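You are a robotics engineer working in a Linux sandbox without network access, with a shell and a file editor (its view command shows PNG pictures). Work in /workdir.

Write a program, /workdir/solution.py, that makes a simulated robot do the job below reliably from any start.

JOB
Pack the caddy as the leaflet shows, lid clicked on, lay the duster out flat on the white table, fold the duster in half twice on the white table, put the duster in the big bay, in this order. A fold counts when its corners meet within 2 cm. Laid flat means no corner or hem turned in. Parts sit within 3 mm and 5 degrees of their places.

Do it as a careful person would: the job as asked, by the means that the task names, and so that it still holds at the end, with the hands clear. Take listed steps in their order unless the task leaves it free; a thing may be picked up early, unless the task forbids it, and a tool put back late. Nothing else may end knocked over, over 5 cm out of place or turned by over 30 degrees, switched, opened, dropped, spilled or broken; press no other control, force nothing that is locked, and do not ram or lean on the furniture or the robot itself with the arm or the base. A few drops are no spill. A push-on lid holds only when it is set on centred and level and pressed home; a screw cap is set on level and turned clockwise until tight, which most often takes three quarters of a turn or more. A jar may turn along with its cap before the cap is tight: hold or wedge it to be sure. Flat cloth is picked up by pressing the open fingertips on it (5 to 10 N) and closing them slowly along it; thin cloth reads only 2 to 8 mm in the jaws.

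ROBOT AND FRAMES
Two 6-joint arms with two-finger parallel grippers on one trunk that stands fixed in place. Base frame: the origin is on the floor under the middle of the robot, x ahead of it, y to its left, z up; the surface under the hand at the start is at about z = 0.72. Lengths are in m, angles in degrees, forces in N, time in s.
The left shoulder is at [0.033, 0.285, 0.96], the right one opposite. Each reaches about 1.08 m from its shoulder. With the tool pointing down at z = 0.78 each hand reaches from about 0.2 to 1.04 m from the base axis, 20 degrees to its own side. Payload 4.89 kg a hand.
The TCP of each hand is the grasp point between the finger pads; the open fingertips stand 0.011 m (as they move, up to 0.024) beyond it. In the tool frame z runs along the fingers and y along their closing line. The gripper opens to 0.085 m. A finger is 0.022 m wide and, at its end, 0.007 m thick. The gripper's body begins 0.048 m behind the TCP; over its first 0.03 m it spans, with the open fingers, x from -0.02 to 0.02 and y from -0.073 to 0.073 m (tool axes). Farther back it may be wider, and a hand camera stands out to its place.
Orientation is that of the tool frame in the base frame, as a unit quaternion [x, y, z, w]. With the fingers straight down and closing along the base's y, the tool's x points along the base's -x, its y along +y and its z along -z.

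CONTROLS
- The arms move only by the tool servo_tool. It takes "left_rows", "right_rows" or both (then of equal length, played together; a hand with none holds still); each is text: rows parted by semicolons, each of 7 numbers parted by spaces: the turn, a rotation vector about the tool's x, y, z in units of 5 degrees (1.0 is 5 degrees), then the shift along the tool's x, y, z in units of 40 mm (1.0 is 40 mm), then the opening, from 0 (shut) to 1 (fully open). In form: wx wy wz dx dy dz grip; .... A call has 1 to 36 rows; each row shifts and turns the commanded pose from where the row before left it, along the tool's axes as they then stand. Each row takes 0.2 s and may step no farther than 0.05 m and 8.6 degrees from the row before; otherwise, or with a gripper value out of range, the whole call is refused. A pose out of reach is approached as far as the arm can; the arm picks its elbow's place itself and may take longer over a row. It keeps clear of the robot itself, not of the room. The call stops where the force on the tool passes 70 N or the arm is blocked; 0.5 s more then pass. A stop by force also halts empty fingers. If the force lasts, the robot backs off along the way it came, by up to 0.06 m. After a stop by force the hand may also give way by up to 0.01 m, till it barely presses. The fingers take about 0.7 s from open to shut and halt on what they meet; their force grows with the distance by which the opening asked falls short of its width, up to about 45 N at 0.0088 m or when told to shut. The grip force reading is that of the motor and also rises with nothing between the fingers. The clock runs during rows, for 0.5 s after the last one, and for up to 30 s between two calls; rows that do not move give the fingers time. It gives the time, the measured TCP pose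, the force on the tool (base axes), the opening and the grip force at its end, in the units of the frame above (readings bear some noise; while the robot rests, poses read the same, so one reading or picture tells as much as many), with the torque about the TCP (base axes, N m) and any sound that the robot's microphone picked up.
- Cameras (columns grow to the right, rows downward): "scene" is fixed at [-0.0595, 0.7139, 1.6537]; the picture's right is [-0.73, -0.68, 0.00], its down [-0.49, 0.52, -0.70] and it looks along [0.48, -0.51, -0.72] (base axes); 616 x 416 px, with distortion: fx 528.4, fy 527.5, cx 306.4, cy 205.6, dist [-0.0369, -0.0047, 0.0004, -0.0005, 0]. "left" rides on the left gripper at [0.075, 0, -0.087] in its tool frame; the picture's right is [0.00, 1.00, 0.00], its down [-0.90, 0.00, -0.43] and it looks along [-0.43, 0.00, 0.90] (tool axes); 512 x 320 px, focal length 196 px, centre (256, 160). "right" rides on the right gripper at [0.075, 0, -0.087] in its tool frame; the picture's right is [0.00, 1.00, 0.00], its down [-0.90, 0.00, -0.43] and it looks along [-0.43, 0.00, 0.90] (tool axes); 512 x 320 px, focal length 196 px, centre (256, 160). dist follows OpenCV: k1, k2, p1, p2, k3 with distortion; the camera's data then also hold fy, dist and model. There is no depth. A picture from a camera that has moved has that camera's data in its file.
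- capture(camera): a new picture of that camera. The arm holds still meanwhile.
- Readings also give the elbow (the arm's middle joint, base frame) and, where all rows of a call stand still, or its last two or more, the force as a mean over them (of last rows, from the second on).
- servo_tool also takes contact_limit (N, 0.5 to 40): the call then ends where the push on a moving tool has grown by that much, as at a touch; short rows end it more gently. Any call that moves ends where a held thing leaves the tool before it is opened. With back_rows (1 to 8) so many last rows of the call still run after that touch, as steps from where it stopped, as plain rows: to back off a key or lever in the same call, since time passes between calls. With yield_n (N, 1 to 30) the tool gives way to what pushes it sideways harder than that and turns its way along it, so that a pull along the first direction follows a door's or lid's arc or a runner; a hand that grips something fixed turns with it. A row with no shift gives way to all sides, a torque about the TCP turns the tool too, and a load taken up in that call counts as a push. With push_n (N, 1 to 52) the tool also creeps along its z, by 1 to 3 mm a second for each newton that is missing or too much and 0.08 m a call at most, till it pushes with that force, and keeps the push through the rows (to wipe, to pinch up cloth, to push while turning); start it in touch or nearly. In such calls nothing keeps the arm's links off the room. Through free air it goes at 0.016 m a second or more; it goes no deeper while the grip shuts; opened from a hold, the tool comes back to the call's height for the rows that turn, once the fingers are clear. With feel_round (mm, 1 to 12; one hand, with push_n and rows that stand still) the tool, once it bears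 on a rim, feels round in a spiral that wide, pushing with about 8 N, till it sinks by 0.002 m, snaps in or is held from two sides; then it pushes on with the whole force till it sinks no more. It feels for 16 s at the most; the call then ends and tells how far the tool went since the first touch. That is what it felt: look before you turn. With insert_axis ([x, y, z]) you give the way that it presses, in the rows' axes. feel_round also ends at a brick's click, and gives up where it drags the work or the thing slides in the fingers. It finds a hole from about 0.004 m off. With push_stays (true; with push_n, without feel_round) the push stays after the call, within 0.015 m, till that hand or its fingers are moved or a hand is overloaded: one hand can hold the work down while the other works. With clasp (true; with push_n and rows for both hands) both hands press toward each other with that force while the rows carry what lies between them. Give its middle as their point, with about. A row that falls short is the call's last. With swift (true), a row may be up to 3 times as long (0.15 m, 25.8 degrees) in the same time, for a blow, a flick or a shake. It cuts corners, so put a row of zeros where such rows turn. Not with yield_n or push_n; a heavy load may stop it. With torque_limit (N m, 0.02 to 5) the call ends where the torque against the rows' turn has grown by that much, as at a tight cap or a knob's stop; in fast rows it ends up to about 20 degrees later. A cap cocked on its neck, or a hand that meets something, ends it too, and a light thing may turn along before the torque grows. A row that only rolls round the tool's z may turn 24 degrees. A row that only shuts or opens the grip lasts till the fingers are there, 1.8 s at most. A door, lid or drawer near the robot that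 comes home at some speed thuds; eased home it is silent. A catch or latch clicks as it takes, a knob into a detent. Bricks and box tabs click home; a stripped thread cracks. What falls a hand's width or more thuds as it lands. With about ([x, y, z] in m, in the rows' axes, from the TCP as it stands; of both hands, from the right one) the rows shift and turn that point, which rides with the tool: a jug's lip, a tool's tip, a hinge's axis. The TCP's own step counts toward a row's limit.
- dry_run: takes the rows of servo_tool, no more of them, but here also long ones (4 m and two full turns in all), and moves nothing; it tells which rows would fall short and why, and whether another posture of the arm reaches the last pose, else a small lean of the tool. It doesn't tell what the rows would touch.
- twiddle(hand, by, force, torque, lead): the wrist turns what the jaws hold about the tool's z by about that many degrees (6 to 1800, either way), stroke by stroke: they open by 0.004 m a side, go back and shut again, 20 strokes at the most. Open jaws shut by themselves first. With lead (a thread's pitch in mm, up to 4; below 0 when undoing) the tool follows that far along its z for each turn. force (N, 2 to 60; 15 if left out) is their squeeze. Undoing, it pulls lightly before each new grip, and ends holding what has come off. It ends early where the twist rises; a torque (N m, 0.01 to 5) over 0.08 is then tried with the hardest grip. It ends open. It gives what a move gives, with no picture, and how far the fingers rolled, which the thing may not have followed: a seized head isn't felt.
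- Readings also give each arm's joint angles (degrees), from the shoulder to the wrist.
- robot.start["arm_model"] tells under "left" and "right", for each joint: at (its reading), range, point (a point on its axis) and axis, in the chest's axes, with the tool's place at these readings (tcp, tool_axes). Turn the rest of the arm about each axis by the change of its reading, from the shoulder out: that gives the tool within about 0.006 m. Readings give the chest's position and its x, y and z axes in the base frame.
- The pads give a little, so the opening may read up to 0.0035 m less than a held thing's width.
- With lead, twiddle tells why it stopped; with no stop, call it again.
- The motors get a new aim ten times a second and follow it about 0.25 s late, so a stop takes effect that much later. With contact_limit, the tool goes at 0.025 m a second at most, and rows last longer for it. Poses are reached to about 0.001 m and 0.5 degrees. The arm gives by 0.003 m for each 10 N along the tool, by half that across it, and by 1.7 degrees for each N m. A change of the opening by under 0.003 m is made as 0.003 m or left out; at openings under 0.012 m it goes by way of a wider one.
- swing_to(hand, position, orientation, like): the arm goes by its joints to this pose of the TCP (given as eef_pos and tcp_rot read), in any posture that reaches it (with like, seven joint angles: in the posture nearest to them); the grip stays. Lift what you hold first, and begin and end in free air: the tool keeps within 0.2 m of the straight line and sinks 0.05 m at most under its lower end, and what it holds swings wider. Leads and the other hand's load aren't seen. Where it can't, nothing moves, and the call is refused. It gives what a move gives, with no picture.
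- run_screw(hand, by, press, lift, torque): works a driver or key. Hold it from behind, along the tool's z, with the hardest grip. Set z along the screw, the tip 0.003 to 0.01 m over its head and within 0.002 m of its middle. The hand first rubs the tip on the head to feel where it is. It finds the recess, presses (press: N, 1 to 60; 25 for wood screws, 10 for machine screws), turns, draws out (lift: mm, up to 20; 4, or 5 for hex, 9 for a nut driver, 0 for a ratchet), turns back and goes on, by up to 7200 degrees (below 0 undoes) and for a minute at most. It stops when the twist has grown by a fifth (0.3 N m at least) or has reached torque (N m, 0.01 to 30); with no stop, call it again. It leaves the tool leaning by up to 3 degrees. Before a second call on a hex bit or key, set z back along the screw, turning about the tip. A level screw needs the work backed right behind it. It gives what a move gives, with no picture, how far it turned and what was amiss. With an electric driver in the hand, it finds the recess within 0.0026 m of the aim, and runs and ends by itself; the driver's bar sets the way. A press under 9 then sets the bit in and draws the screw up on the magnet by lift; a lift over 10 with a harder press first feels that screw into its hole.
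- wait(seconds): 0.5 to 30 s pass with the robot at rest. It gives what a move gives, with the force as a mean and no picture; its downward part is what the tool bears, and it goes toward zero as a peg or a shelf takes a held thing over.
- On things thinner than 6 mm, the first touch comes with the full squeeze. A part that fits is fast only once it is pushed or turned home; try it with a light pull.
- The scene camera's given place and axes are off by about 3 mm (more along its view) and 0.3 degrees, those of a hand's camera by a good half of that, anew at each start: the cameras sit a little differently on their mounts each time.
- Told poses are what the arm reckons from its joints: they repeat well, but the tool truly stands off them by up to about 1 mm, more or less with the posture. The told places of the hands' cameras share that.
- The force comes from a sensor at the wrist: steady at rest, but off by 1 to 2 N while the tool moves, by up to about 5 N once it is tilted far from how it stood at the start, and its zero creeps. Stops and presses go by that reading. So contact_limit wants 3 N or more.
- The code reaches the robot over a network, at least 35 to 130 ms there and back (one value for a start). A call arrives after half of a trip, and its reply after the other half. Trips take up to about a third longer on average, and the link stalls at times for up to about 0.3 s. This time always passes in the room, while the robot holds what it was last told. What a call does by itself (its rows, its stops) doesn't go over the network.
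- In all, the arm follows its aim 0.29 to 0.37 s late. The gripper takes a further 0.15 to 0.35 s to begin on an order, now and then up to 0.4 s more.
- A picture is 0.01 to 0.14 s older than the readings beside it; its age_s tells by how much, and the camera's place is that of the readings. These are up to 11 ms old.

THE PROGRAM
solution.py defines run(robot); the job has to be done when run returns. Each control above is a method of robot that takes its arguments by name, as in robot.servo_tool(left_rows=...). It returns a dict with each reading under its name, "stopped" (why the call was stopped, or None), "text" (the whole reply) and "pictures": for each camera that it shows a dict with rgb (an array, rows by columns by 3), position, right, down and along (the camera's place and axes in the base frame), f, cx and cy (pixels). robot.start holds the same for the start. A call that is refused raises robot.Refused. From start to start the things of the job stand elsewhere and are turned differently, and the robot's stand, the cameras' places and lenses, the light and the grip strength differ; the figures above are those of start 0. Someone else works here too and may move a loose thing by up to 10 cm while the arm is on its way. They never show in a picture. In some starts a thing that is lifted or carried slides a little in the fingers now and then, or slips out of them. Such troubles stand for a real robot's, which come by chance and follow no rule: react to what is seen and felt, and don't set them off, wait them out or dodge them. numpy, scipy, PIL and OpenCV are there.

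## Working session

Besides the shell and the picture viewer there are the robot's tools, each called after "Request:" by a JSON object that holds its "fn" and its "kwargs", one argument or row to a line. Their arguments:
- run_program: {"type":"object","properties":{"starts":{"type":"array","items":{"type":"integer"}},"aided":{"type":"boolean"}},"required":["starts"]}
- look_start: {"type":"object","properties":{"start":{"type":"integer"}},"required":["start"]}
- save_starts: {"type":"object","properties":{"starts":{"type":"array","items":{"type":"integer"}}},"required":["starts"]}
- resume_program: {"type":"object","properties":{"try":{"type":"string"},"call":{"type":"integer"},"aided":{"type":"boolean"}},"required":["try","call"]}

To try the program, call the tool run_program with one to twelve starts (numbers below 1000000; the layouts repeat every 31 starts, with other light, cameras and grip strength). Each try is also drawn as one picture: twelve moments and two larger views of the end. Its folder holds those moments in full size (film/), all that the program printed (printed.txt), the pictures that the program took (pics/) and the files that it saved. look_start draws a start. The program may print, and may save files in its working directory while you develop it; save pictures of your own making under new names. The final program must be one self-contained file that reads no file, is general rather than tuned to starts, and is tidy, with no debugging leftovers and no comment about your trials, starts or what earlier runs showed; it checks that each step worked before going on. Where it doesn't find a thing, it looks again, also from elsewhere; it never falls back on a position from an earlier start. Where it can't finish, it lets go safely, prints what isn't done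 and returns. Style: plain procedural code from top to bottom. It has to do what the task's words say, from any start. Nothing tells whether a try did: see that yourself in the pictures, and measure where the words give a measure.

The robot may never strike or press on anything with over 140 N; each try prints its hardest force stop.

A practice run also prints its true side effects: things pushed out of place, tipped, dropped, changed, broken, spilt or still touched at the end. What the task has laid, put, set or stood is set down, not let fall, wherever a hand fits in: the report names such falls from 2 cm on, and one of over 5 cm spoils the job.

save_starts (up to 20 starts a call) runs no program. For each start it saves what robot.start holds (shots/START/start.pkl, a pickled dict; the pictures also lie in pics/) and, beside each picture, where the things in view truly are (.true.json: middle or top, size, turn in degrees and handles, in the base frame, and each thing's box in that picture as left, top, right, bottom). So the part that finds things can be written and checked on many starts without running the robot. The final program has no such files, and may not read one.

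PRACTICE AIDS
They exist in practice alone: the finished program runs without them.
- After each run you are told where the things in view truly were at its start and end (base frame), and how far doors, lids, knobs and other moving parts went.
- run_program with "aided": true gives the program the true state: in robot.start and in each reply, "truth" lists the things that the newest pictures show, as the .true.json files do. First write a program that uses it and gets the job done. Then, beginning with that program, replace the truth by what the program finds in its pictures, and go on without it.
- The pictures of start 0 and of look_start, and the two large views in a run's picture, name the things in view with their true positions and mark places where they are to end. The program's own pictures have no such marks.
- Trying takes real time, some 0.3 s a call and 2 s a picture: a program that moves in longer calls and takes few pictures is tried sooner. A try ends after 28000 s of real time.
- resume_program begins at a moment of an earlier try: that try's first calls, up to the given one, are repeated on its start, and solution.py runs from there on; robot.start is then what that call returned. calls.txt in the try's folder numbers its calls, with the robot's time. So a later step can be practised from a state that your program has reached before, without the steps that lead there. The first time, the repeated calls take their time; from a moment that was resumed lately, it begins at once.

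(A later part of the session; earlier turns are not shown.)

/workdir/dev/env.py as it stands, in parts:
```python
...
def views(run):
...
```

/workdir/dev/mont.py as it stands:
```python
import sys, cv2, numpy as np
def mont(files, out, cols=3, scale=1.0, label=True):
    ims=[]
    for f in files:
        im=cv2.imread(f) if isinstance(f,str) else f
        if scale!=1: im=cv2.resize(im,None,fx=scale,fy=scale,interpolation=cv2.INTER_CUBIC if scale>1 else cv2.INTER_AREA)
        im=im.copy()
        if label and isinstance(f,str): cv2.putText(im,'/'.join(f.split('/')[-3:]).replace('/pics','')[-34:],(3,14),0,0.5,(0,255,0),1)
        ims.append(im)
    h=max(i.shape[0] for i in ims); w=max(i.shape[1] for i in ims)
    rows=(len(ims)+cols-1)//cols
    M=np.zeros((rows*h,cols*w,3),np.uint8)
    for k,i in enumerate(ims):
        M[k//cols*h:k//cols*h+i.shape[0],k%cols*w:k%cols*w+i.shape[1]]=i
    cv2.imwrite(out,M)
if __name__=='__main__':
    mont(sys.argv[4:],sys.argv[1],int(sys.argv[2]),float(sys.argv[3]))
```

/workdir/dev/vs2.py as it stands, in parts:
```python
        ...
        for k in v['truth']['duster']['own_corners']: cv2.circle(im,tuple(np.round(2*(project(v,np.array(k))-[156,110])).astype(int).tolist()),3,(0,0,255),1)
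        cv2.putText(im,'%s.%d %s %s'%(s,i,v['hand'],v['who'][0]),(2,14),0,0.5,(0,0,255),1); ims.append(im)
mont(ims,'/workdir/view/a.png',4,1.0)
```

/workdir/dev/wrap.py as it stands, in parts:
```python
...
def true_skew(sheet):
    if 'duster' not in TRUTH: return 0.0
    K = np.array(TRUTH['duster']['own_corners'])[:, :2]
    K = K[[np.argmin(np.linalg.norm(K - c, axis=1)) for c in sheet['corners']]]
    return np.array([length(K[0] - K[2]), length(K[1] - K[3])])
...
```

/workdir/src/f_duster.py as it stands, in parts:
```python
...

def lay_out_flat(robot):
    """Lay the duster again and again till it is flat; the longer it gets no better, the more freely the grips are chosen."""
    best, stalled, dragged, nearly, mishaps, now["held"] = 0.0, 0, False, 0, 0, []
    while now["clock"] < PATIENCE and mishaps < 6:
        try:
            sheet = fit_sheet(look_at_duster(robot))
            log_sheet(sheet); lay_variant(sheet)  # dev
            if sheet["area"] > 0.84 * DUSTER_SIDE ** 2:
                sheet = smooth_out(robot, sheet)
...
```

View /workdir/view/a.png

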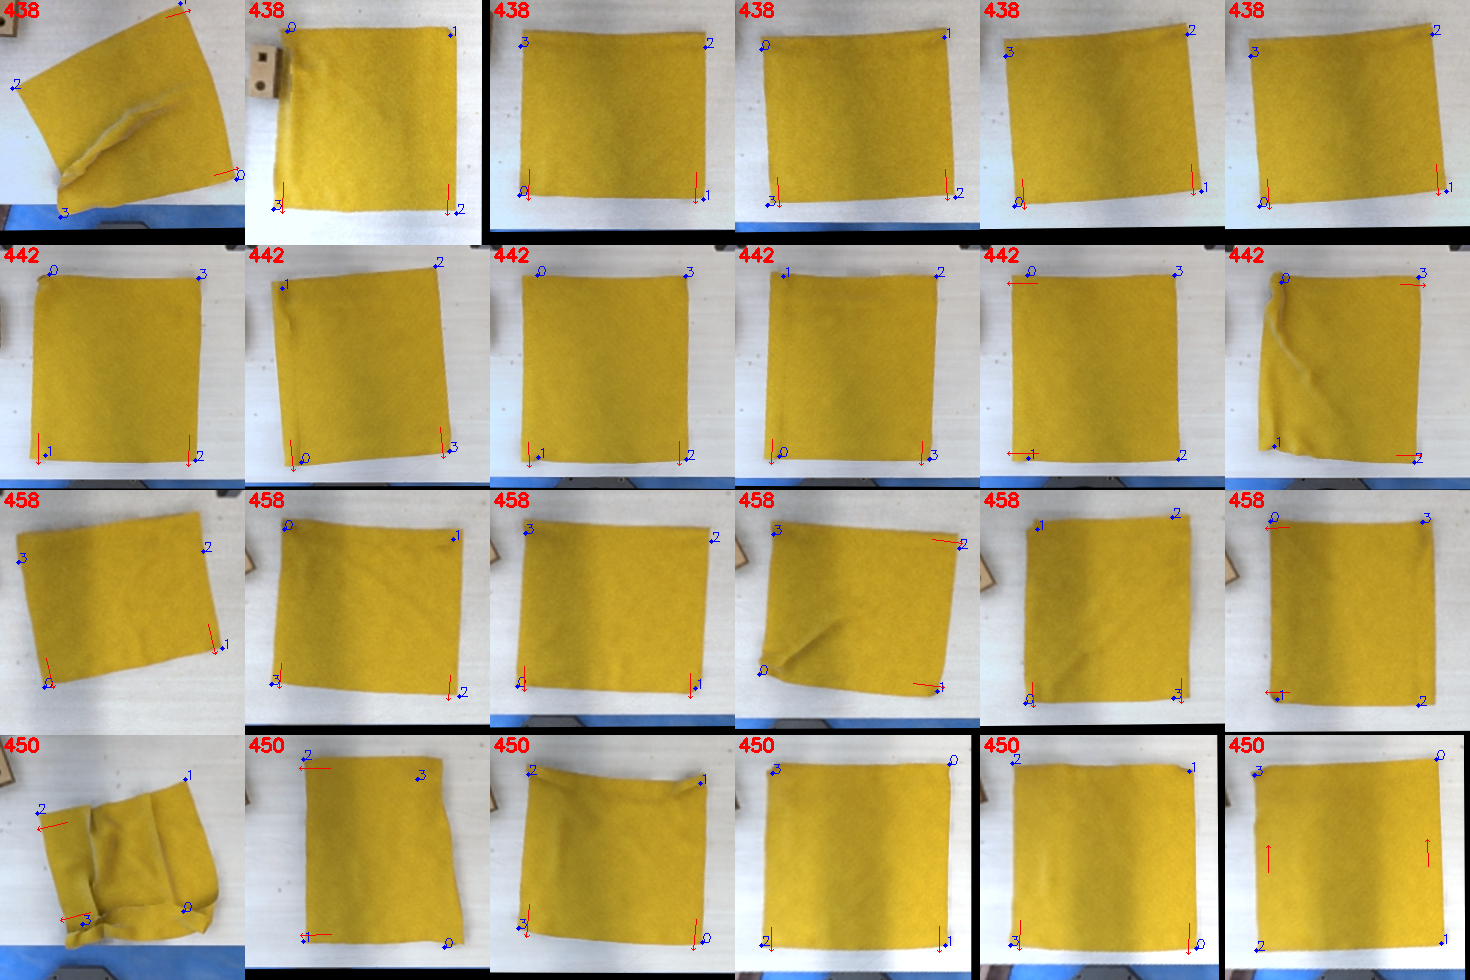

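```bash
cd /workdir/dev; cat > t2.py <<'EOF'
from env import *
ims=[]
for s,ns in ((438,(4,5)),(458,(2,3)),(440,(2,)),(464,(3,))):
    V=views('/workdir/runs/081_start%d'%s); L=[k for k,v in enumerate(V) if 'lay' in v and 'lay_out_flat' in v['who']]
    for n in ns:
        W=[v for v in V[L[n]+1:L[n]+9] if v['hand']=='right'][:4]+[v for v in V[L[n]+1:L[n]+9] if v['hand']=='left'][2:4]
        print(s,n,[np.round(v['pose'][3:]).tolist() for v in W[1::3]])
        for v in W:
            k=np.round(np.array(v['truth']['duster']['own_corners'])*1000-[0,0,720]).astype(int); k=k[np.argsort(-k[:,0])[:2]]
            print('   ',v['hand'],v['who'][0],np.round(v['pose'][:3]*1000-[0,0,720]),k.tolist())
            im=np.ascontiguousarray(v['rgb'][70:230,130:380,::-1]); cv2.putText(im,'%d %s %s'%(s,v['hand'][0],v['who'][0]),(3,16),0,0.5,(0,0,255),2); ims.append(im)
mont(ims,'/workdir/view/a.png',6,1.0)
EOF
python3 t2.py
```

```text
438 4 [[90.0, 0.0, 0.0], [90.0, -0.0, 0.0]]
    right pinch [ 615. -216.   26.] [[840, 100, 4], [834, -236, 2]]
    right let_go [ 846. -220.   33.] [[845, 98, 10], [845, -224, 15]]
    right let_go [ 865. -220.   82.] [[844, -229, 2], [827, 101, 5]]
    right stroke_flat [ 845. -220.   59.] [[845, -229, 2], [824, 99, 5]]
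    left let_go [865.  84.  80.] [[844, -229, 2], [827, 101, 5]]
    left stroke_flat [845.  85.  58.] [[842, -229, 2], [825, 100, 5]]
438 5 [[-90.0, 0.0, -0.0], [-89.0, 0.0, 0.0]]
    right pinch [ 608. -231.   27.] [[844, -231, 2], [824, 100, 5]]
    right let_go [ 844. -222.   31.] [[844, -231, 23], [842, 100, 11]]
    right let_go [ 865. -222.   80.] [[851, -228, 3], [834, 100, 4]]
    right stroke_flat [ 852. -222.   62.] [[887, -227, 7], [834, 98, 5]]
    left let_go [868.  85.  84.] [[851, -228, 3], [834, 100, 4]]
    left stroke_flat [857.  85.  57.] [[855, -226, 3], [835, 99, 5]]
458 2 [[-90.0, 0.0, 0.0], [-90.0, -0.0, -30.0]]
    right pinch [ 718. -446.   27.] [[849, -437, 1], [830, -105, 1]]
    right let_go [ 845. -426.   31.] [[845, -407, 17], [844, -119, 9]]
    right let_go [ 866. -425.   79.] [[844, -109, 2], [844, -412, 14]]
    right stroke_flat [ 845. -426.   58.] [[863, -107, 20], [845, -412, 14]]
    left let_go [ 864. -109.   82.] [[844, -109, 2], [844, -412, 14]]
    left stroke_flat [ 845. -121.   62.] [[863, -107, 20], [844, -411, 14]]
458 3 [[90.0, -0.0, 0.0], [90.0, 0.0, -30.0]]
    right pinch [ 599. -405.   27.] [[860, -106, 19], [840, -414, 14]]
    right let_go [ 845. -424.   32.] [[845, -109, 8], [845, -436, 8]]
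    right let_go [ 865. -423.   80.] [[836, -101, 1], [830, -436, 2]]
    right stroke_flat [ 852. -424.   57.] [[836, -102, 1], [822, -436, 1]]
    left let_go [ 865. -107.   83.] [[836, -101, 1], [830, -436, 2]]
    left stroke_flat [ 853. -121.   61.] [[836, -102, 1], [824, -435, 1]]
440 2 [[90.0, 0.0, -0.0], [90.0, -0.0, -0.0]]
    right pinch [ 656. -200.   27.] [[896, -340, 8], [842, 56, 1]]
    right let_go [ 840. -283.   32.] [[839, -291, 8], [839, 36, 7]]
    right let_go [ 859. -284.   80.] [[862, -291, 17], [859, 37, 18]]
    right stroke_flat [ 839. -282.   58.] [[869, -292, 12], [868, 39, 10]]
    left let_go [859.  22.  81.] [[862, -291, 17], [859, 37, 18]]
    left stroke_flat [838.  21.  57.] [[868, 39, 10], [863, -291, 17]]
464 3 [[-90.0, 0.0, -0.0], [-90.0, 0.0, 0.0]]
    right pinch [ 597. -267.   28.] [[830, -290, 2], [824, 41, 2]]
    right let_go [ 839. -281.   33.] [[839, -288, 9], [838, 36, 8]]
    right let_go [ 859. -281.   82.] [[824, -291, 3], [819, 39, 4]]
    right stroke_flat [ 847. -281.   58.] [[819, -292, 2], [814, 36, 8]]
    left let_go [858.  22.  80.] [[824, -291, 3], [819, 39, 4]]
    left stroke_flat [846.  22.  57.] [[819, 39, 12], [818, -290, 3]]
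```

View /workdir/view/a.png

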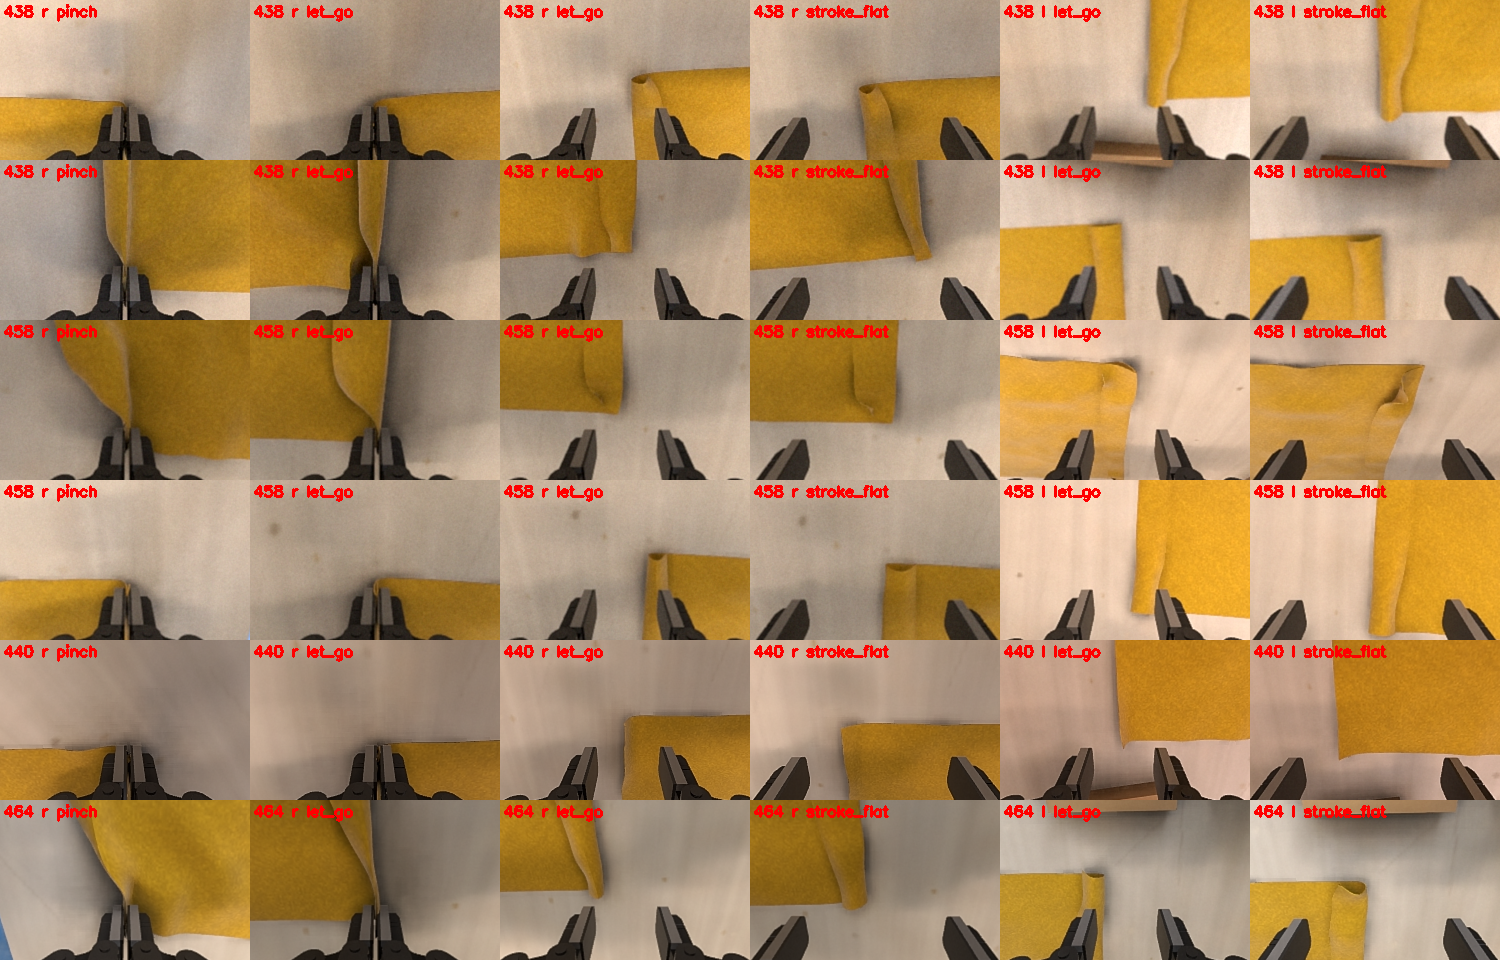

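```bash
cd /workdir; wc -l src/*.py; cat src/f_duster.py
```

```text
   264 src/a_motion.py
   118 src/b_pictures.py
   380 src/c_things.py
   529 src/d_packing.py
   103 src/e_duster_look.py
   647 src/f_duster.py
   344 src/g_folds.py
    43 src/h_run.py
  2428 total


# ---------------------------------------------------------------- pinching cloth
# A grip tells where the inner finger pins the cloth ("at"), which way the outer one stands ("out"), how far
# from it ("gap") and how much lower ("step"). The outer finger then ploughs the edge up against the inner one.

BITE, TOP_BITE = 0.045, 0.028
INSET = 0.022
CORNER_INSET = 0.012
LAYER, PLEAT_STEP = 0.0009, 0.00015
PINCH_PUSH, STROKE_PUSH = 12, 8
SHARE, PLEAT_SHARE, PLEAT_LATER = 0.35, 0.55, 0.7
PLEAT_TURNS = [(1.0, 0.8, 0.55, 0.32, 0.2), (1.0, 0.68, 0.43, 0.2)]


def edge_grip(edge, out, layers, overhang=0.012, bite=BITE):
    """A grip on an edge. With an overhang below zero both fingers stand on the cloth and take its top layer only."""
    gap = min(0.08, bite + max(overhang, 0.006))
    return {"at": edge + out * (overhang - gap), "out": out, "gap": gap, "step": LAYER * layers * (overhang > 0)}


def pleat_grip(middle, out, gap):
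    """A grip with both fingers on the cloth, wide enough to raise a pleat of all its layers with the ridge at a place."""
    return {"at": middle - out * gap / 2, "out": out, "gap": gap, "step": PLEAT_STEP, "pleat": True}


def jaws_over(p, grip, gap):
    """A hand turned as at p and open by gap over a grip."""
    tilt = np.clip(math.degrees(grip["step"] / (gap + 0.007)), -6, 8)
    return tips_pose(grip["at"] + grip["out"] * gap / 2, grip.get("floor", TABLE_Z) + 0.008, p[3], p[4:] - grip["out"] * tilt, gap)


def sweep(hand, p, grip, first, last, stride, tilt=0.0):
    """The rows that change the opening while the inner finger stands still. The jaws lag the arm by a row."""
    gaps = np.linspace(first, last, round(abs(last - first) / stride) + 1)
    off = where(hand) - jaws_over(p, grip, first) - np.append(np.zeros(4), grip["out"] * tilt)
    return [(jaws_over(p, grip, lagging) + off, gap) for lagging, gap in zip(gaps, [*gaps[1:], last])]


def outer_share(hand, grip):
    """How much of a hand's push on the cloth its outer finger bears."""
    push, torque = np.array([force(hand), now[hand + "_torque"]]) - now["unloaded", hand]
    torque -= np.cross(tips(hand) - where(hand)[:3], push)
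    share = 0.5 - torque[:2] @ leftward(grip["out"]) / max(push[2], 4.0) / (width(hand) + 0.007)
    log("SHARE", hand, width(hand), grip["step"], share, push)  # dev
    return share


def press_evenly(robot, hand, p, grip):
    """Set the open fingertips down and tilt the hand till both bear. Gives the grip with the step that was felt."""
    gap, start = grip["gap"], jaws_over(p, grip, grip["gap"])
    go(robot, {hand: [raised(start, 0.03), start]}, opening=gap, speed=0.15, rest=1)
    now["unloaded", hand] = np.array([force(hand), now[hand + "_torque"]])
    path = [(start, gap)] * 6
    for _ in range(7):
        play(robot, {hand: path}, push_n=grip.get("push", PINCH_PUSH), push_stays=True)
        lacking = (PLEAT_SHARE if "pleat" in grip else SHARE) - outer_share(hand, grip)
        if abs(lacking) < 0.13:
            break
        tilted = dict(grip, step=grip["step"] + float(np.clip(lacking * 0.0016, -0.001, 0.001)))
        path = [(where(hand) + jaws_over(p, tilted, gap) - jaws_over(p, grip, gap), gap)] * 3
        grip = grip if "pleat" in grip else tilted
    return grip


def in_turns(robot, poses, grips, marks):
    """Take the jaws of the hands that press on the cloth through these shares of their gaps, by turns, so that it is not skewed.

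    In a pleat the moving finger must bear the more, or it slides over the cloth and the ridge comes to lie off its place."""
    for turn_ in range(max(map(len, marks)) - 1):
        for (hand, grip), shares in zip(grips.items(), marks):
            if turn_ + 1 < len(shares):
                first, last = np.minimum(FULL_OPEN, grip["gap"] * np.array(shares[turn_:turn_ + 2]))
                tilt = np.clip((PLEAT_LATER - outer_share(hand, grip)) * first * 20, -0.3, 0.5) if turn_ else 0.0
                play(robot, {hand: sweep(hand, poses[hand], grip, first, last, 0.004, tilt)}, push_n=grip.get("push", PINCH_PUSH), push_stays=True)


def pinch(robot, poses, grips):
    """Shut the jaws of the hands that press on the cloth; on a pleat the last of the way with the push taken off."""
    in_turns(robot, poses, grips, PLEAT_TURNS if len(grips) == 2 else [(1.0, 0.0)])
    move(robot, {hand: tips_pose(tips(hand), max(TABLE_Z + 0.008, tips(hand)[2] + 0.003), p[3], p[4:], 0.0)
                 for hand, p in poses.items() if hand in grips}, rest=1)
    set_jaws(robot, grips, 0.0)
    for hand, grip in grips.items(): log("PINCH", hand, grip["gap"], grip["step"], poses[hand][4:], width(hand)); snap(robot, hand)  # dev
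    if min(width(hand) for hand in grips) < 0.0008:
        set_jaws(robot, HANDS, 0.06, 2)
        raise Trouble("the pinch did not take")


def undo_pleat(robot, lay):
    """Press a pleat that both hands have just raised on the table again, and open the jaws along the cloth."""
    for hand in lay["grips"]:
        play(robot, {hand: [(where(hand), 0.0)] * 6}, push_n=PINCH_PUSH, push_stays=True)
    in_turns(robot, lay["poses"], lay["grips"], [(0.0, 0.25, 0.6, 0.85, 1.04), (0.0, 0.42, 0.75, 1.04)])
    go(robot, {hand: leaned_to_reach(hand, raised(where(hand), 0.06)) for hand in HANDS}, 0.03)


def stroke_flat(robot, hand, p, stroke):
    """Set one fingertip down to pin the cloth, and open the jaws so that the other strokes it outward."""
    start = raised(jaws_over(p, stroke, 0.013), 0.001)
    go(robot, {hand: [leaned_to_reach(hand, at_height(start, where(hand)[2])), raised(start, 0.025), start]}, opening=0.013, speed=0.15, rest=1)
    play(robot, {hand: [(start, 0.013)] * 5}, push_n=STROKE_PUSH, push_stays=True)
    play(robot, {hand: sweep(hand, p, stroke, 0.013, stroke["gap"], 0.005)}, push_n=STROKE_PUSH)
    go(robot, {hand: leaned_to_reach(hand, raised(where(hand), 0.05))}, 0.03)
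    snap(robot, hand)  # dev


def stroke_over(place, out, gap=0.084):
    """A stroke whose moving finger sets out just behind a place."""
    return {"at": place - out * 0.034, "out": out, "gap": gap, "step": -0.002}


def uncurl(robot, hand, p, grip):
    """Raise a low pleat behind a tip that curls up, and draw it out again: that bends the crease back."""
    grip = press_evenly(robot, hand, p, grip)
    in_turns(robot, {hand: p}, {hand: grip}, [(1.0, 0.5, 1.15)])
    go(robot, {hand: leaned_to_reach(hand, raised(where(hand), 0.05))}, 0.03)
    snap(robot, hand)  # dev


def with_either_hand(robot, work, grip):
    """Do work at a grip with the hand that can best do it, the other out of its way. Tells whether one could."""
    options = []
    for hand in HANDS:
        for yaw in wrap(heading(grip["out"]) - 90, 180) + np.array([-180, 0, 180]):
            p = level_pose(hand, grip["at"], TABLE_Z + 0.008, yaw, 0.0, (0.0, 0.0), grip["out"] * 0.05)
            if p is not None and hands_clear({hand: jaws_over(p, grip, grip["gap"])}, grip["gap"]):
                options.append((abs(yaw) / 180 + length(p[4:]) / 20 + length(p[:3] - where(hand)[:3]), hand, p))
    for _, hand, p in sorted(options, key=lambda option: option[0]):
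        stations = approach({hand: p})
        if arms_can(robot, stations + [{hand: p}]):
            go(robot, routes_of(stations), 0.02)
            work(robot, hand, p, grip)
            return True
    return False


# ---------------------------------------------------------------- laying cloth
# A lay takes one grip a hand and carries the cloth along a route till the grips' middle is at a goal.
# Each station of the route gives the share of the way and of the spin, a distance back from there and a height.
# The cloth trails under the outer fingers, so that the pinched edge falls forward when it is let go.

def hanging_route(hang, run):
    top = hang + 0.025
    return [(0.0, 0.0, 0.8 * top), (0.34, 0.34 * run, top), (0.67, 0.67 * run, top), (1.0, run, top), (1.0, 0.65 * run, 0.75 * top)]


def combing_route(hang, goal, low):
    """Down beside the table's near edge and up over it, which combs out whatever is turned under."""
    run = goal[0] - now["edge"] + 0.045
    return hanging_route(hang, run)[:4] + [(1.0, run, low), (1.0, run - 0.09, low), (1.0, 0.05, min(low, 0.035))]


def stroke_way(lay, hand):
    out = spun(lay["grips"][hand]["out"], lay["spin"])
    return out * math.copysign(1.0, out @ lay["way"])


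def lay_poses(lay, share=1.0, back=0.0, height=0.008):
    """The hands' poses at a station; near the floor their fingertips are level, and a pose out of reach is None."""
    middle, poses = lay["middle"] + (lay["goal"] - lay["middle"]) * share - lay["way"] * back, {}
    for hand, offset in lay["offsets"].items():
        offset = spun(offset, lay["spin"] * share)
        spot, lean = (middle + offset, lay["floor"] + height, lay["poses"][hand][3] + lay["spin"] * share), -unit(offset) * lay["apart"]
        if height < 0.02:
            poses[hand] = level_pose(hand, *spot, 0.0, lean, stroke_way(lay, hand) * 0.025)
        else:
            p = tips_pose(*spot, leaned_to_reach(hand, tips_pose(*spot, lean, 0.0))[4:], 0.0)
            poses[hand] = p if reachable(hand, p) else None
    return poses


def stations_of(lay):
    """The poses at all the stations of a lay, or None if any is out of reach."""
    stations = [lay_poses(lay, *station) for station in lay["route"] + [(1.0, 0.014, 0.016), (1.0, 0.0, 0.008)]]
    return stations if all(p is not None for station in stations for p in station.values()) else None


def span_of(lay):
    return 2 * max(map(length, lay["offsets"].values()))


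def with_span(lay, span):
    return dict(lay, offsets={hand: unit(offset) * span / 2 for hand, offset in lay["offsets"].items()})


def slackened(lay, by):
    """The lay with the hands a little nearer to each other, if they can reach that."""
    slack = with_span(lay, max(0.0, span_of(lay) - by))
    return slack if stations_of(slack) else lay


def on_clear_table(places):
    return grid_sample(*now["clear"], places).min() > 0.5


def hands_clear(poses, gap, beside=()):
    """Whether hands at these poses are clear of the things on the table and of each other."""
    balls = [gripper_balls(p, gap) for p in poses.values()]
    if len(balls) == 2:
        (left, left_radii), (right, right_radii) = balls
        if (np.linalg.norm(left[:, None] - right, axis=2) - left_radii[:, None] - right_radii).min() < 0.012:
            return False
    return all(clearance(*hand, beside) > 0.006 for hand in balls)


def plan_lay(grips, spin, way, goal, route, **details):
    """Plan a lay that turns the cloth by spin and ends going along way. Gives None where the arms cannot do it."""
    middle = np.mean([grip["at"] for grip in grips.values()], axis=0)
    offsets = {hand: grip["at"] - middle for hand, grip in grips.items()}
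    lay = {"grips": grips, "middle": middle, "offsets": offsets, "spin": wrap(spin), "way": way, "goal": goal, "route": route,
           "floor": TABLE_Z, "into": (), "apart": 0.0, "stroke": 0.084, "poses": {}, "cost": 0.0, **details}
    if len(grips) == 2:
        line = wrap(heading(offsets["left"]) - 90)
        if abs(line) > 110 or abs(line + lay["spin"]) > 110:
            return None
        lay["apart"], lay["cost"] = float(np.interp(span_of(lay), [0.07, 0.14, 0.22], [17, 8, 0])), abs(line) / 90
    for hand, grip in grips.items():
        options = []
        for yaw in wrap(heading(grip["out"]) - 90, 180) + np.array([-180, 0, 180]):
            start = level_pose(hand, grip["at"], TABLE_Z + 0.008, yaw, 0.0, -unit(offsets[hand]) * lay["apart"], grip["out"] * grip["gap"] * 0.6)
            end = None if start is None else lay_poses(dict(lay, poses={hand: start}, offsets={hand: offsets[hand]}))[hand]
            if end is not None and toward(yaw) @ offsets[hand] <= max(0.0, span_of(lay) - 0.1):
                options.append((max(abs(yaw), abs(end[3])) / 180 + (length(start[4:]) + length(end[4:])) / 25, start))
        if not options or not ("floor" in grip or on_clear_table([grip["at"], grip["at"] + grip["out"] * (grip["gap"] + 0.006)])):
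            return None
        cost, lay["poses"][hand] = min(options, key=lambda option: option[0])
        lay["cost"] += cost
    stations = stations_of(lay)
    opened = {hand: jaws_over(p, grips[hand], grips[hand]["gap"]) for hand, p in lay["poses"].items()}
    if stations and hands_clear(opened, BITE + 0.02, lay["into"]) and all(hands_clear(station, 0.03, lay["into"]) for station in stations):
        return lay
    return None


def routes_of(stations):
    return {hand: [station[hand] for station in stations] for hand in stations[0]}


def approach(poses):
    """The stations that bring the hands over these poses; an idle hand goes to rest."""
    return [{hand: leaned_to_reach(hand, at_height(where(hand), max(0.92, where(hand)[2]))) for hand in HANDS},
            {hand: leaned_to_reach(hand, at_height(poses[hand], 0.92)) if hand in poses else rest_pose(hand) for hand in HANDS},
            {hand: raised(poses[hand], 0.05) if hand in poses else rest_pose(hand) for hand in HANDS}]


def arms_can(robot, stations):
    """Ask the robot whether its arms get through these stations."""
    rows = {}
    for hand in HANDS:
        route = [station.get(hand, rest_pose(hand)) for station in stations]
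        route = [where(hand)] + [p for a, b in zip(route, route[1:]) for p in (a, (a + b) / 2)] + route[-1:]
        rows[hand + "_rows"] = ";".join(row_text(a, b, 0.04) for a, b in zip(route, route[1:]))
    try:
        return "fall short" not in robot.dry_run(**rows)["text"]
    except robot.Refused:
        return False


def take_hold(robot, lays):
    """Pinch the cloth for the cheapest of these lays that the arms can do, and give that lay."""
    lays = sorted((lay for lay in lays if lay), key=lambda lay: lay["cost"])
    lay = next((lay for lay in lays[:14] if arms_can(robot, approach(lay["poses"]) + [lay["poses"]] + stations_of(lay))), None)
    if lay is None:
        raise Trouble("the duster is out of reach")
    log_lay(lay)  # dev
    now["opening"].update({hand: grip["gap"] for hand, grip in lay["grips"].items()})
    go(robot, routes_of(approach(lay["poses"])), 0.02)
    together = all("pleat" in grip for grip in lay["grips"].values())
    for hands in [list(lay["grips"])] if together else [[hand] for hand in lay["grips"]]:
        pinch(robot, lay["poses"], {hand: press_evenly(robot, hand, lay["poses"][hand], lay["grips"][hand]) for hand in hands})
    return lay


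def carry_through(robot, stations, speed=0.15, within=0.04):
    go(robot, routes_of(stations), within, speed=speed, rest=2)
    if min(width(hand) for hand in stations[0]) < 0.0005:
        raise Trouble("the duster slipped")


def let_go(robot, lay):
    """Open the jaws forward, lift them off, and stroke each pinched edge flat."""
< truncated lines 293-400 >
...4:max(60, int(1000 * corner["hems"][way < 0]))])[1]
    forward, inward = (walk - corner["point"]) @ along, (walk - corner["point"]) @ leftward(along) * way
    worth = np.where(np.hypot(forward, inward) < DUSTER_SIDE + 0.012, forward - np.abs(inward), -1.0)
    worth += 0.5 * np.minimum.accumulate(np.minimum(0.0, inward + 0.01 + 0.08 * forward))
    best = int(np.argmax(worth))
    return walk[best], float(worth[best])


def opening_lays(outline, top_only):
    """Two-handed lays by a corner and a point as far as can be along one of its hems."""
    lays, corners = [], outline_corners(outline)
    for corner in corners:
        for side in (1, -1):
            end, worth = hem_ends(outline, corner, side)
            along, whole = unit(end - corner["point"]), worth > 0.28
            out = -side * leftward(along)
            if not whole and any(other["angle"] < 110 and length(other["point"] - end) < 0.03 for other in corners):
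                end = end - along * 0.03
            again = sum(any(length(point - held) < 0.085 for held in now["held"]) for point in (end, corner["point"]))
            cost = corner_doubt(corner) + (DUSTER_SIDE - worth) / 0.05 + (0.0, 0.5, 2.5)[again] - 4 * out @ now["open"]
            if length(end - corner["point"]) < 0.17 or cost > 11:
                continue
            inset = CORNER_INSET if whole else INSET
            grips = [outline_grip(outline, point, out, top_only, WHOLE_BITE if whole else BITE) for point in (corner["point"] + along * inset, end - along * inset)]
            for left, right in (grips, grips[::-1]):
                ahead = -leftward(unit(left["at"] - right["at"]))
                way = np.array([-math.copysign(1.0, ahead @ out), 0.0])
                goal = now["spot"] + way * (DUSTER_SIDE / 2 - BITE)
                routes = [(combing_route(0.3, goal, 0.11), -3 * (signed_area(outline) / DUSTER_SIDE ** 2))] if way[0] > 0 else []
                for route, dearer in routes + [(hanging_route(0.3, 0.44 - shorter), shorter / 0.1) for shorter in (0.0, 0.04, 0.08, 0.12, 0.16)]:
                    lay = plan_lay({"left": left, "right": right}, -heading(ahead), way, goal, route, whole=whole)
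                    if lay:
                        lays.append(dict(lay, cost=lay["cost"] / 3 + cost + dearer))
                        lays[-1]["note"] = (corner_doubt(corner), worth, top_only, dearer)  # dev
                        if dearer >= 0:
                            break
    return lays


def dragging_lays(outline, top_only):
    """One-handed lays that draw the duster out by a corner, so that the corner opposite trails free."""
    lays, way = [], np.array([0.0, -1.0])
    for corner in outline_corners(outline):
        grip = outline_grip(outline, corner["point"], corner["out"], top_only)
        for twist in (0, 45, -45, 135, -135, 180):
            lay = plan_lay({"right": grip}, heading(way) - heading(-corner["out"]) + twist, way, now["spot"] + way * 0.22, hanging_route(0.42, 0.44))
            if lay:
                jutting = length(corner["point"] - outline.mean(0))
                lays.append(dict(lay, cost=lay["cost"] / 2 + corner_doubt(corner) - jutting / 0.05 + abs(twist) / 90 - 8 * corner["out"] @ now["open"]))
                lays[-1]["note"] = (corner_doubt(corner), twist, top_only)  # dev
    return lays


def drawn_taut(robot, lay):
    """Part the hands till the hem between them is straight. Gives the lay with the span that leaves it just slack."""
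    widest = DUSTER_SIDE - 2 * CORNER_INSET - 0.002 if lay["whole"] else 0.36
    apart = lay_poses(with_span(lay, widest), *lay["route"][3])
    if widest - span_of(lay) < 0.004 or any(p is None for p in apart.values()):
        return lay
    taut = move(robot, apart, speed=0.014, contact_limit=3)
    span = length((tips("left") - tips("right"))[:2]) - 0.008 * bool(taut)
    log("SPAN", span_of(lay), span, taut)  # dev
    wider = dict(with_span(lay, span), goal=lay["goal"] - [0.0, max(0.0, span - 0.3) / 2])
    return wider if stations_of(wider) else lay


def hang_and_lay(robot, lay):
    lay = slackened(lay, 0.003)
    carry_through(robot, stations_of(lay)[:4], 0.18)
    now["duster"] = now["spot"]
    if len(lay["grips"]) == 2:
        lay = drawn_taut(robot, lay)
    carry_through(robot, stations_of(lay)[3:4])
    carry_through(robot, stations_of(lay)[4:], 0.13, 0.008)
    now["held"], now["last way"] = [tips(hand)[:2] for hand in lay["grips"]], lay["way"]
    let_go(robot, lay)


def is_flat(sheet, leeway=1.0):
    return (np.abs(sheet["sides"] - DUSTER_SIDE).max() < 0.012 * leeway and sheet["corner gaps"].max() < 0.01 * leeway
            and sheet["hem gaps"].max() < 0.007 * leeway and 1 - sheet["area"] / DUSTER_SIDE ** 2 < 0.05 * leeway)


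def turned_in(sheet):
    """The places where the outline falls short of the whole square: each with the way out and by how much."""
    corners, outline, places = sheet["corners"], sheet["outline"], []
    for i, (a, b) in enumerate(zip(corners, np.roll(corners, -1, axis=0))):
        out, short = -leftward(unit(b - a)), DUSTER_SIDE - sheet["sides"][[i - 1, i - 3]]
        for share in (0.08, 0.28, 0.5, 0.72, 0.92):
            point = a + share * (b - a)
            near = outline[np.abs((outline - point) @ leftward(out)) < 0.01]
            gap = -((near - point) @ out).max(initial=-0.1)
            places.append((point - out * gap, out, gap + short @ [1 - share, share]))
        if sheet["corner gaps"][i] > 0.009:
            places.append((a - unit(a - sheet["middle"]) * sheet["corner gaps"][i], unit(a - sheet["middle"]), sheet["corner gaps"][i]))
    return [place for place in places if 0.008 < place[2] < 0.07]


def smooth_out(robot, sheet):
    """Stroke outward where a hem or corner seems turned in, till the sheet is flat or that helps no more. Gives the sheet."""
    tried, idle = [], 0
    while not is_flat(sheet, 1.6) and idle < 1 + (sheet["area"] > 0.93 * DUSTER_SIDE ** 2) and len(tried) < 6:
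        options = []
        for edge, out, depth in turned_in(sheet):
            if all(length(edge - other) > 0.06 or out @ way < 0.9 for other, way in tried):
                held = any((edge - place) @ out < 0.08 and out @ now["last way"] > 0.5 for place in now["held"])
                options.append((depth * (1 + held), edge, out, depth))
        if not options:
            break
        _, edge, out, depth = max(options, key=lambda option: option[0])
        tried.append((edge, out))
        log("IRON", edge, out, depth)  # dev
        before = sheet["area"]
        if with_either_hand(robot, stroke_flat, stroke_over(edge - out * (min(depth, 0.05) - 0.004), out)):
            sheet = fit_sheet(look_at_duster(robot))
            log_sheet(sheet)  # dev
        idle = 0 if sheet["area"] > before + 0.0004 else idle + 1
    return sheet


def lay_out_flat(robot):
    """Lay the duster again and again till it is flat; the longer it gets no better, the more freely the grips are chosen."""
    best, stalled, dragged, nearly, mishaps, now["held"] = 0.0, 0, False, 0, 0, []
    while now["clock"] < PATIENCE and mishaps < 6:
        try:
            sheet = fit_sheet(look_at_duster(robot))
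            log_sheet(sheet); lay_variant(sheet)  # dev
            if sheet["area"] > 0.84 * DUSTER_SIDE ** 2:
                sheet = smooth_out(robot, sheet)
            if is_flat(sheet, 1.9):
                sheet, nearly = settle_tips(robot), nearly + 1
                if is_flat(sheet, max(1.0, nearly / 3)):
                    return square_up(robot, sheet)
            stalled = 0 if sheet["area"] > best + 0.004 else stalled + 1
            best = max(best - 0.002, sheet["area"])
            heaped = sheet["area"] < 0.075
            top_only = heaped and (stalled % 2 == 1 or now["open"].any())
            dearer = 20 if not heaped else -8 if stalled % 5 in (2, 3) else 20 if dragged else 8 - min(stalled, 2)
            lays = opening_lays(sheet["outline"], top_only)
            lays += [dict(lay, cost=lay["cost"] + dearer) for lay in dragging_lays(sheet["outline"], top_only)]
            lay = take_hold(robot, [dict(lay, cost=lay["cost"] + now["chance"].uniform(0, min(stalled, 4 if heaped else 1.5))) for lay in lays])
            dragged, now["open"] = len(lay["grips"]) == 1, np.zeros(2)
            hang_and_lay(robot, lay)
            mishaps = 0
        except Trouble as trouble:
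            log("TROUBLE", trouble)  # dev
            mishaps += 1
            drop_everything(robot)
    raise Trouble("the duster would not lie flat")


# ---------------------------------------------------------------- folding

FOLD_GAPS = [(0.049, 0.05), (0.07, 0.066)]


def measure_sheet(robot, folds=0):
    """The sheet as seen from two opposite sides. That cancels the error in how the camera sits, and tells how high its tips stand."""
    (first, first_eye), (second, second_eye) = [(fit_sheet(look_at_duster(robot, yaw, 17.0, (0.49, 0.39, 0.27)[folds])), now["view"]["position"])
                                                for yaw in (-90.0, 90.0)]
    order = min((np.roll(np.arange(4), k) for k in range(4)), key=lambda order: length(first["corners"][order] - second["corners"]))
    base = (second_eye - first_eye)[:2] / (first_eye[2] - TABLE_Z)
    heights = (first["tips"][order] - second["tips"]) @ base / (base @ base)
    sheet = dict(second, heights=heights - heights.min(), middle=(first["middle"] + second["middle"]) / 2)
    sheet.update({key: (first[key][order] + second[key]) / 2 for key in ("corners", "sides", "tips", "corner gaps", "hem gaps")})
    log_measure(sheet, heights)  # dev
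    return sheet


def settle_tips(robot):
    """Stroke out the tips that fall short, and uncurl those that stand up. Gives the sheet."""
    sheet = measure_sheet(robot)
    for stroking in (True, False, False):
        curled = np.flatnonzero(sheet["corner gaps"] > 0.0105 if stroking else sheet["heights"] > 0.009)
        for i in curled:
            out = unit(sheet["corners"][i] - sheet["middle"])
            tip = sheet["tips"][i] + out * 0.25 * sheet["heights"][i]
            now['uncurl'] = (int(stroking), K(), sheet['middle'])  # dev
            if stroking:
                with_either_hand(robot, stroke_flat, stroke_over(sheet["corners"][i] - out * 2 * sheet["corner gaps"][i], out))
            else:
                with_either_hand(robot, uncurl, pleat_grip(tip - out * 0.046, out, 0.05))
            log_uncurl(tip)  # dev
        if len(curled):
            sheet = measure_sheet(robot)
    return sheet


def square_up(robot, sheet):
    """Draw a skewed sheet out along its shorter diagonal, with a fingertip on either end. Gives the sheet."""
    for _ in range(2):
        diagonals = sheet["corners"][:2] - sheet["corners"][2:]
        shorter = int(np.argmin(np.linalg.norm(diagonals, axis=1)))
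        lacking, way = (length(diagonals[1 - shorter]) - length(diagonals[shorter])) / 2, unit(diagonals[shorter])
        if lacking < 0.0045:
            break
        ends, way = sheet["corners"][[shorter, shorter + 2]] + np.outer([-0.04, 0.04], way), way * (lacking * 1.2 + 0.002)
        if way[1] < 0:
            ends, way = ends[::-1], -way
        poses = {hand: level_pose(hand, end, TABLE_Z + 0.008, heading(end - now["shoulder"][hand][:2]), 0.0, (0.0, 0.0), -way) for hand, end in zip(HANDS, ends)}
        if any(p is None for p in poses.values()) or not arms_can(robot, approach(poses) + [poses]):
            break
        log("SQUARE", lacking * 2)  # dev
        go(robot, routes_of(approach(poses)), 0.02, opening=0.0)
        go(robot, poses, speed=0.1, rest=1)
        play(robot, {"left": [(poses["left"], 0.0)] * 5}, push_n=8, push_stays=True)
        play(robot, {"right": [(poses["right"], 0.0)] * 5}, push_n=8, push_stays=True)
        play(robot, {"right": [(shifted(where("right"), -way * share), 0.0) for share in np.linspace(0.15, 1.0, 6)]}, push_n=8)
        go(robot, {hand: leaned_to_reach(hand, raised(where(hand), 0.05)) for hand in HANDS}, 0.03)
        sheet = measure_sheet(robot)
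    return sheet


def folding_lays(sheet, layers, gap):
    """Lays that lift the sheet by both ends of its middle line, so that the halves hang together, and draw them down on the table."""
    corners, lays, hang = sheet["corners"], [], (DUSTER_SIDE - gap) / 2 + 0.008
    middles = (corners + np.roll(corners, -1, axis=0)) / 2
    for i in np.flatnonzero(sheet["sides"] > sheet["sides"].max() - 0.05):
        line, hem = unit(middles[i] - middles[i - 2]), unit(corners[i - 3] - corners[i] + corners[i - 2] - corners[i - 1])
        places = {"left": middles[i] - line * INSET, "right": middles[i - 2] + line * INSET}
        ahead = hem * math.copysign(1.0, -leftward(line) @ hem)
        grips = {hand: pleat_grip(places[hand], ahead, gap) for hand in sorted(HANDS, key=lambda hand: -places[hand] @ now["spine"])}
        curled = sheet["heights"][(corners - sheet["middle"]) @ ahead < 0].max() * (layers == 1)
        for shift in (0.08, 0.04, 0.0):
            for way, dearer in ((toward(0), 0.0), (toward(180), 5.0)):
                centre = now["spot"] - [shift, 0.0]
                if layers == 2:
                    line_of_bay = in_base(now["places"]["caddy"], BAY_MIDDLE)[0] - way[0] * (shift + 0.02)
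                    centre = now["spot"] + [np.clip(line_of_bay - now["spot"][0], -0.11, 0.11), 0.06]
                goal = centre + way * (DUSTER_SIDE / 4 - gap / 2)
                route = combing_route(hang, goal, 0.016) if way[0] > 0 else hanging_route(hang, 0.24)
                lay = plan_lay(grips, -heading(ahead), way, goal, route, centre=centre)
                if lay:
                    lays.append(dict(lay, cost=lay["cost"] + curled / 0.01 - shift / 0.08 + dearer))
                    lays[-1]["note"] = (shift, dearer, curled)  # dev
    return lays


def fold_in_half(robot, sheet, layers):
    """Fold the sheet and give it as it then lies. The jaws tell whether the pleat holds every layer, and none of them crumpled."""
    for gap in FOLD_GAPS[layers - 1]:
        lay = take_hold(robot, folding_lays(sheet, layers, gap))
        log_halves("pinch", lay, layers)  # dev
        by_spine, by_hems = (width(hand) for hand in lay["grips"])
        if (by_hems > 0.0035 * (layers - 1) and max(by_spine, by_hems) < 0.0033 * layers) or gap == FOLD_GAPS[layers - 1][-1]:
            break
        undo_pleat(robot, lay)
        log_halves("undone", lay, layers)  # dev
        sheet = measure_sheet(robot, layers - 1)
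    lay = slackened(lay, 0.002)
    carry_through(robot, stations_of(lay)[:4])
    log_halves("hang", lay, layers)  # dev
    carry_through(robot, stations_of(lay)[4:], 0.1, 0.008)
    log_halves("land", lay, layers)  # dev
    tip_over(robot, lay)
    log_halves("end", lay, layers)  # dev
    now["spine"], now["open"], now["duster"] = lay["way"], -lay["way"] * (layers == 1), lay["centre"]
    return measure_sheet(robot, layers)
```

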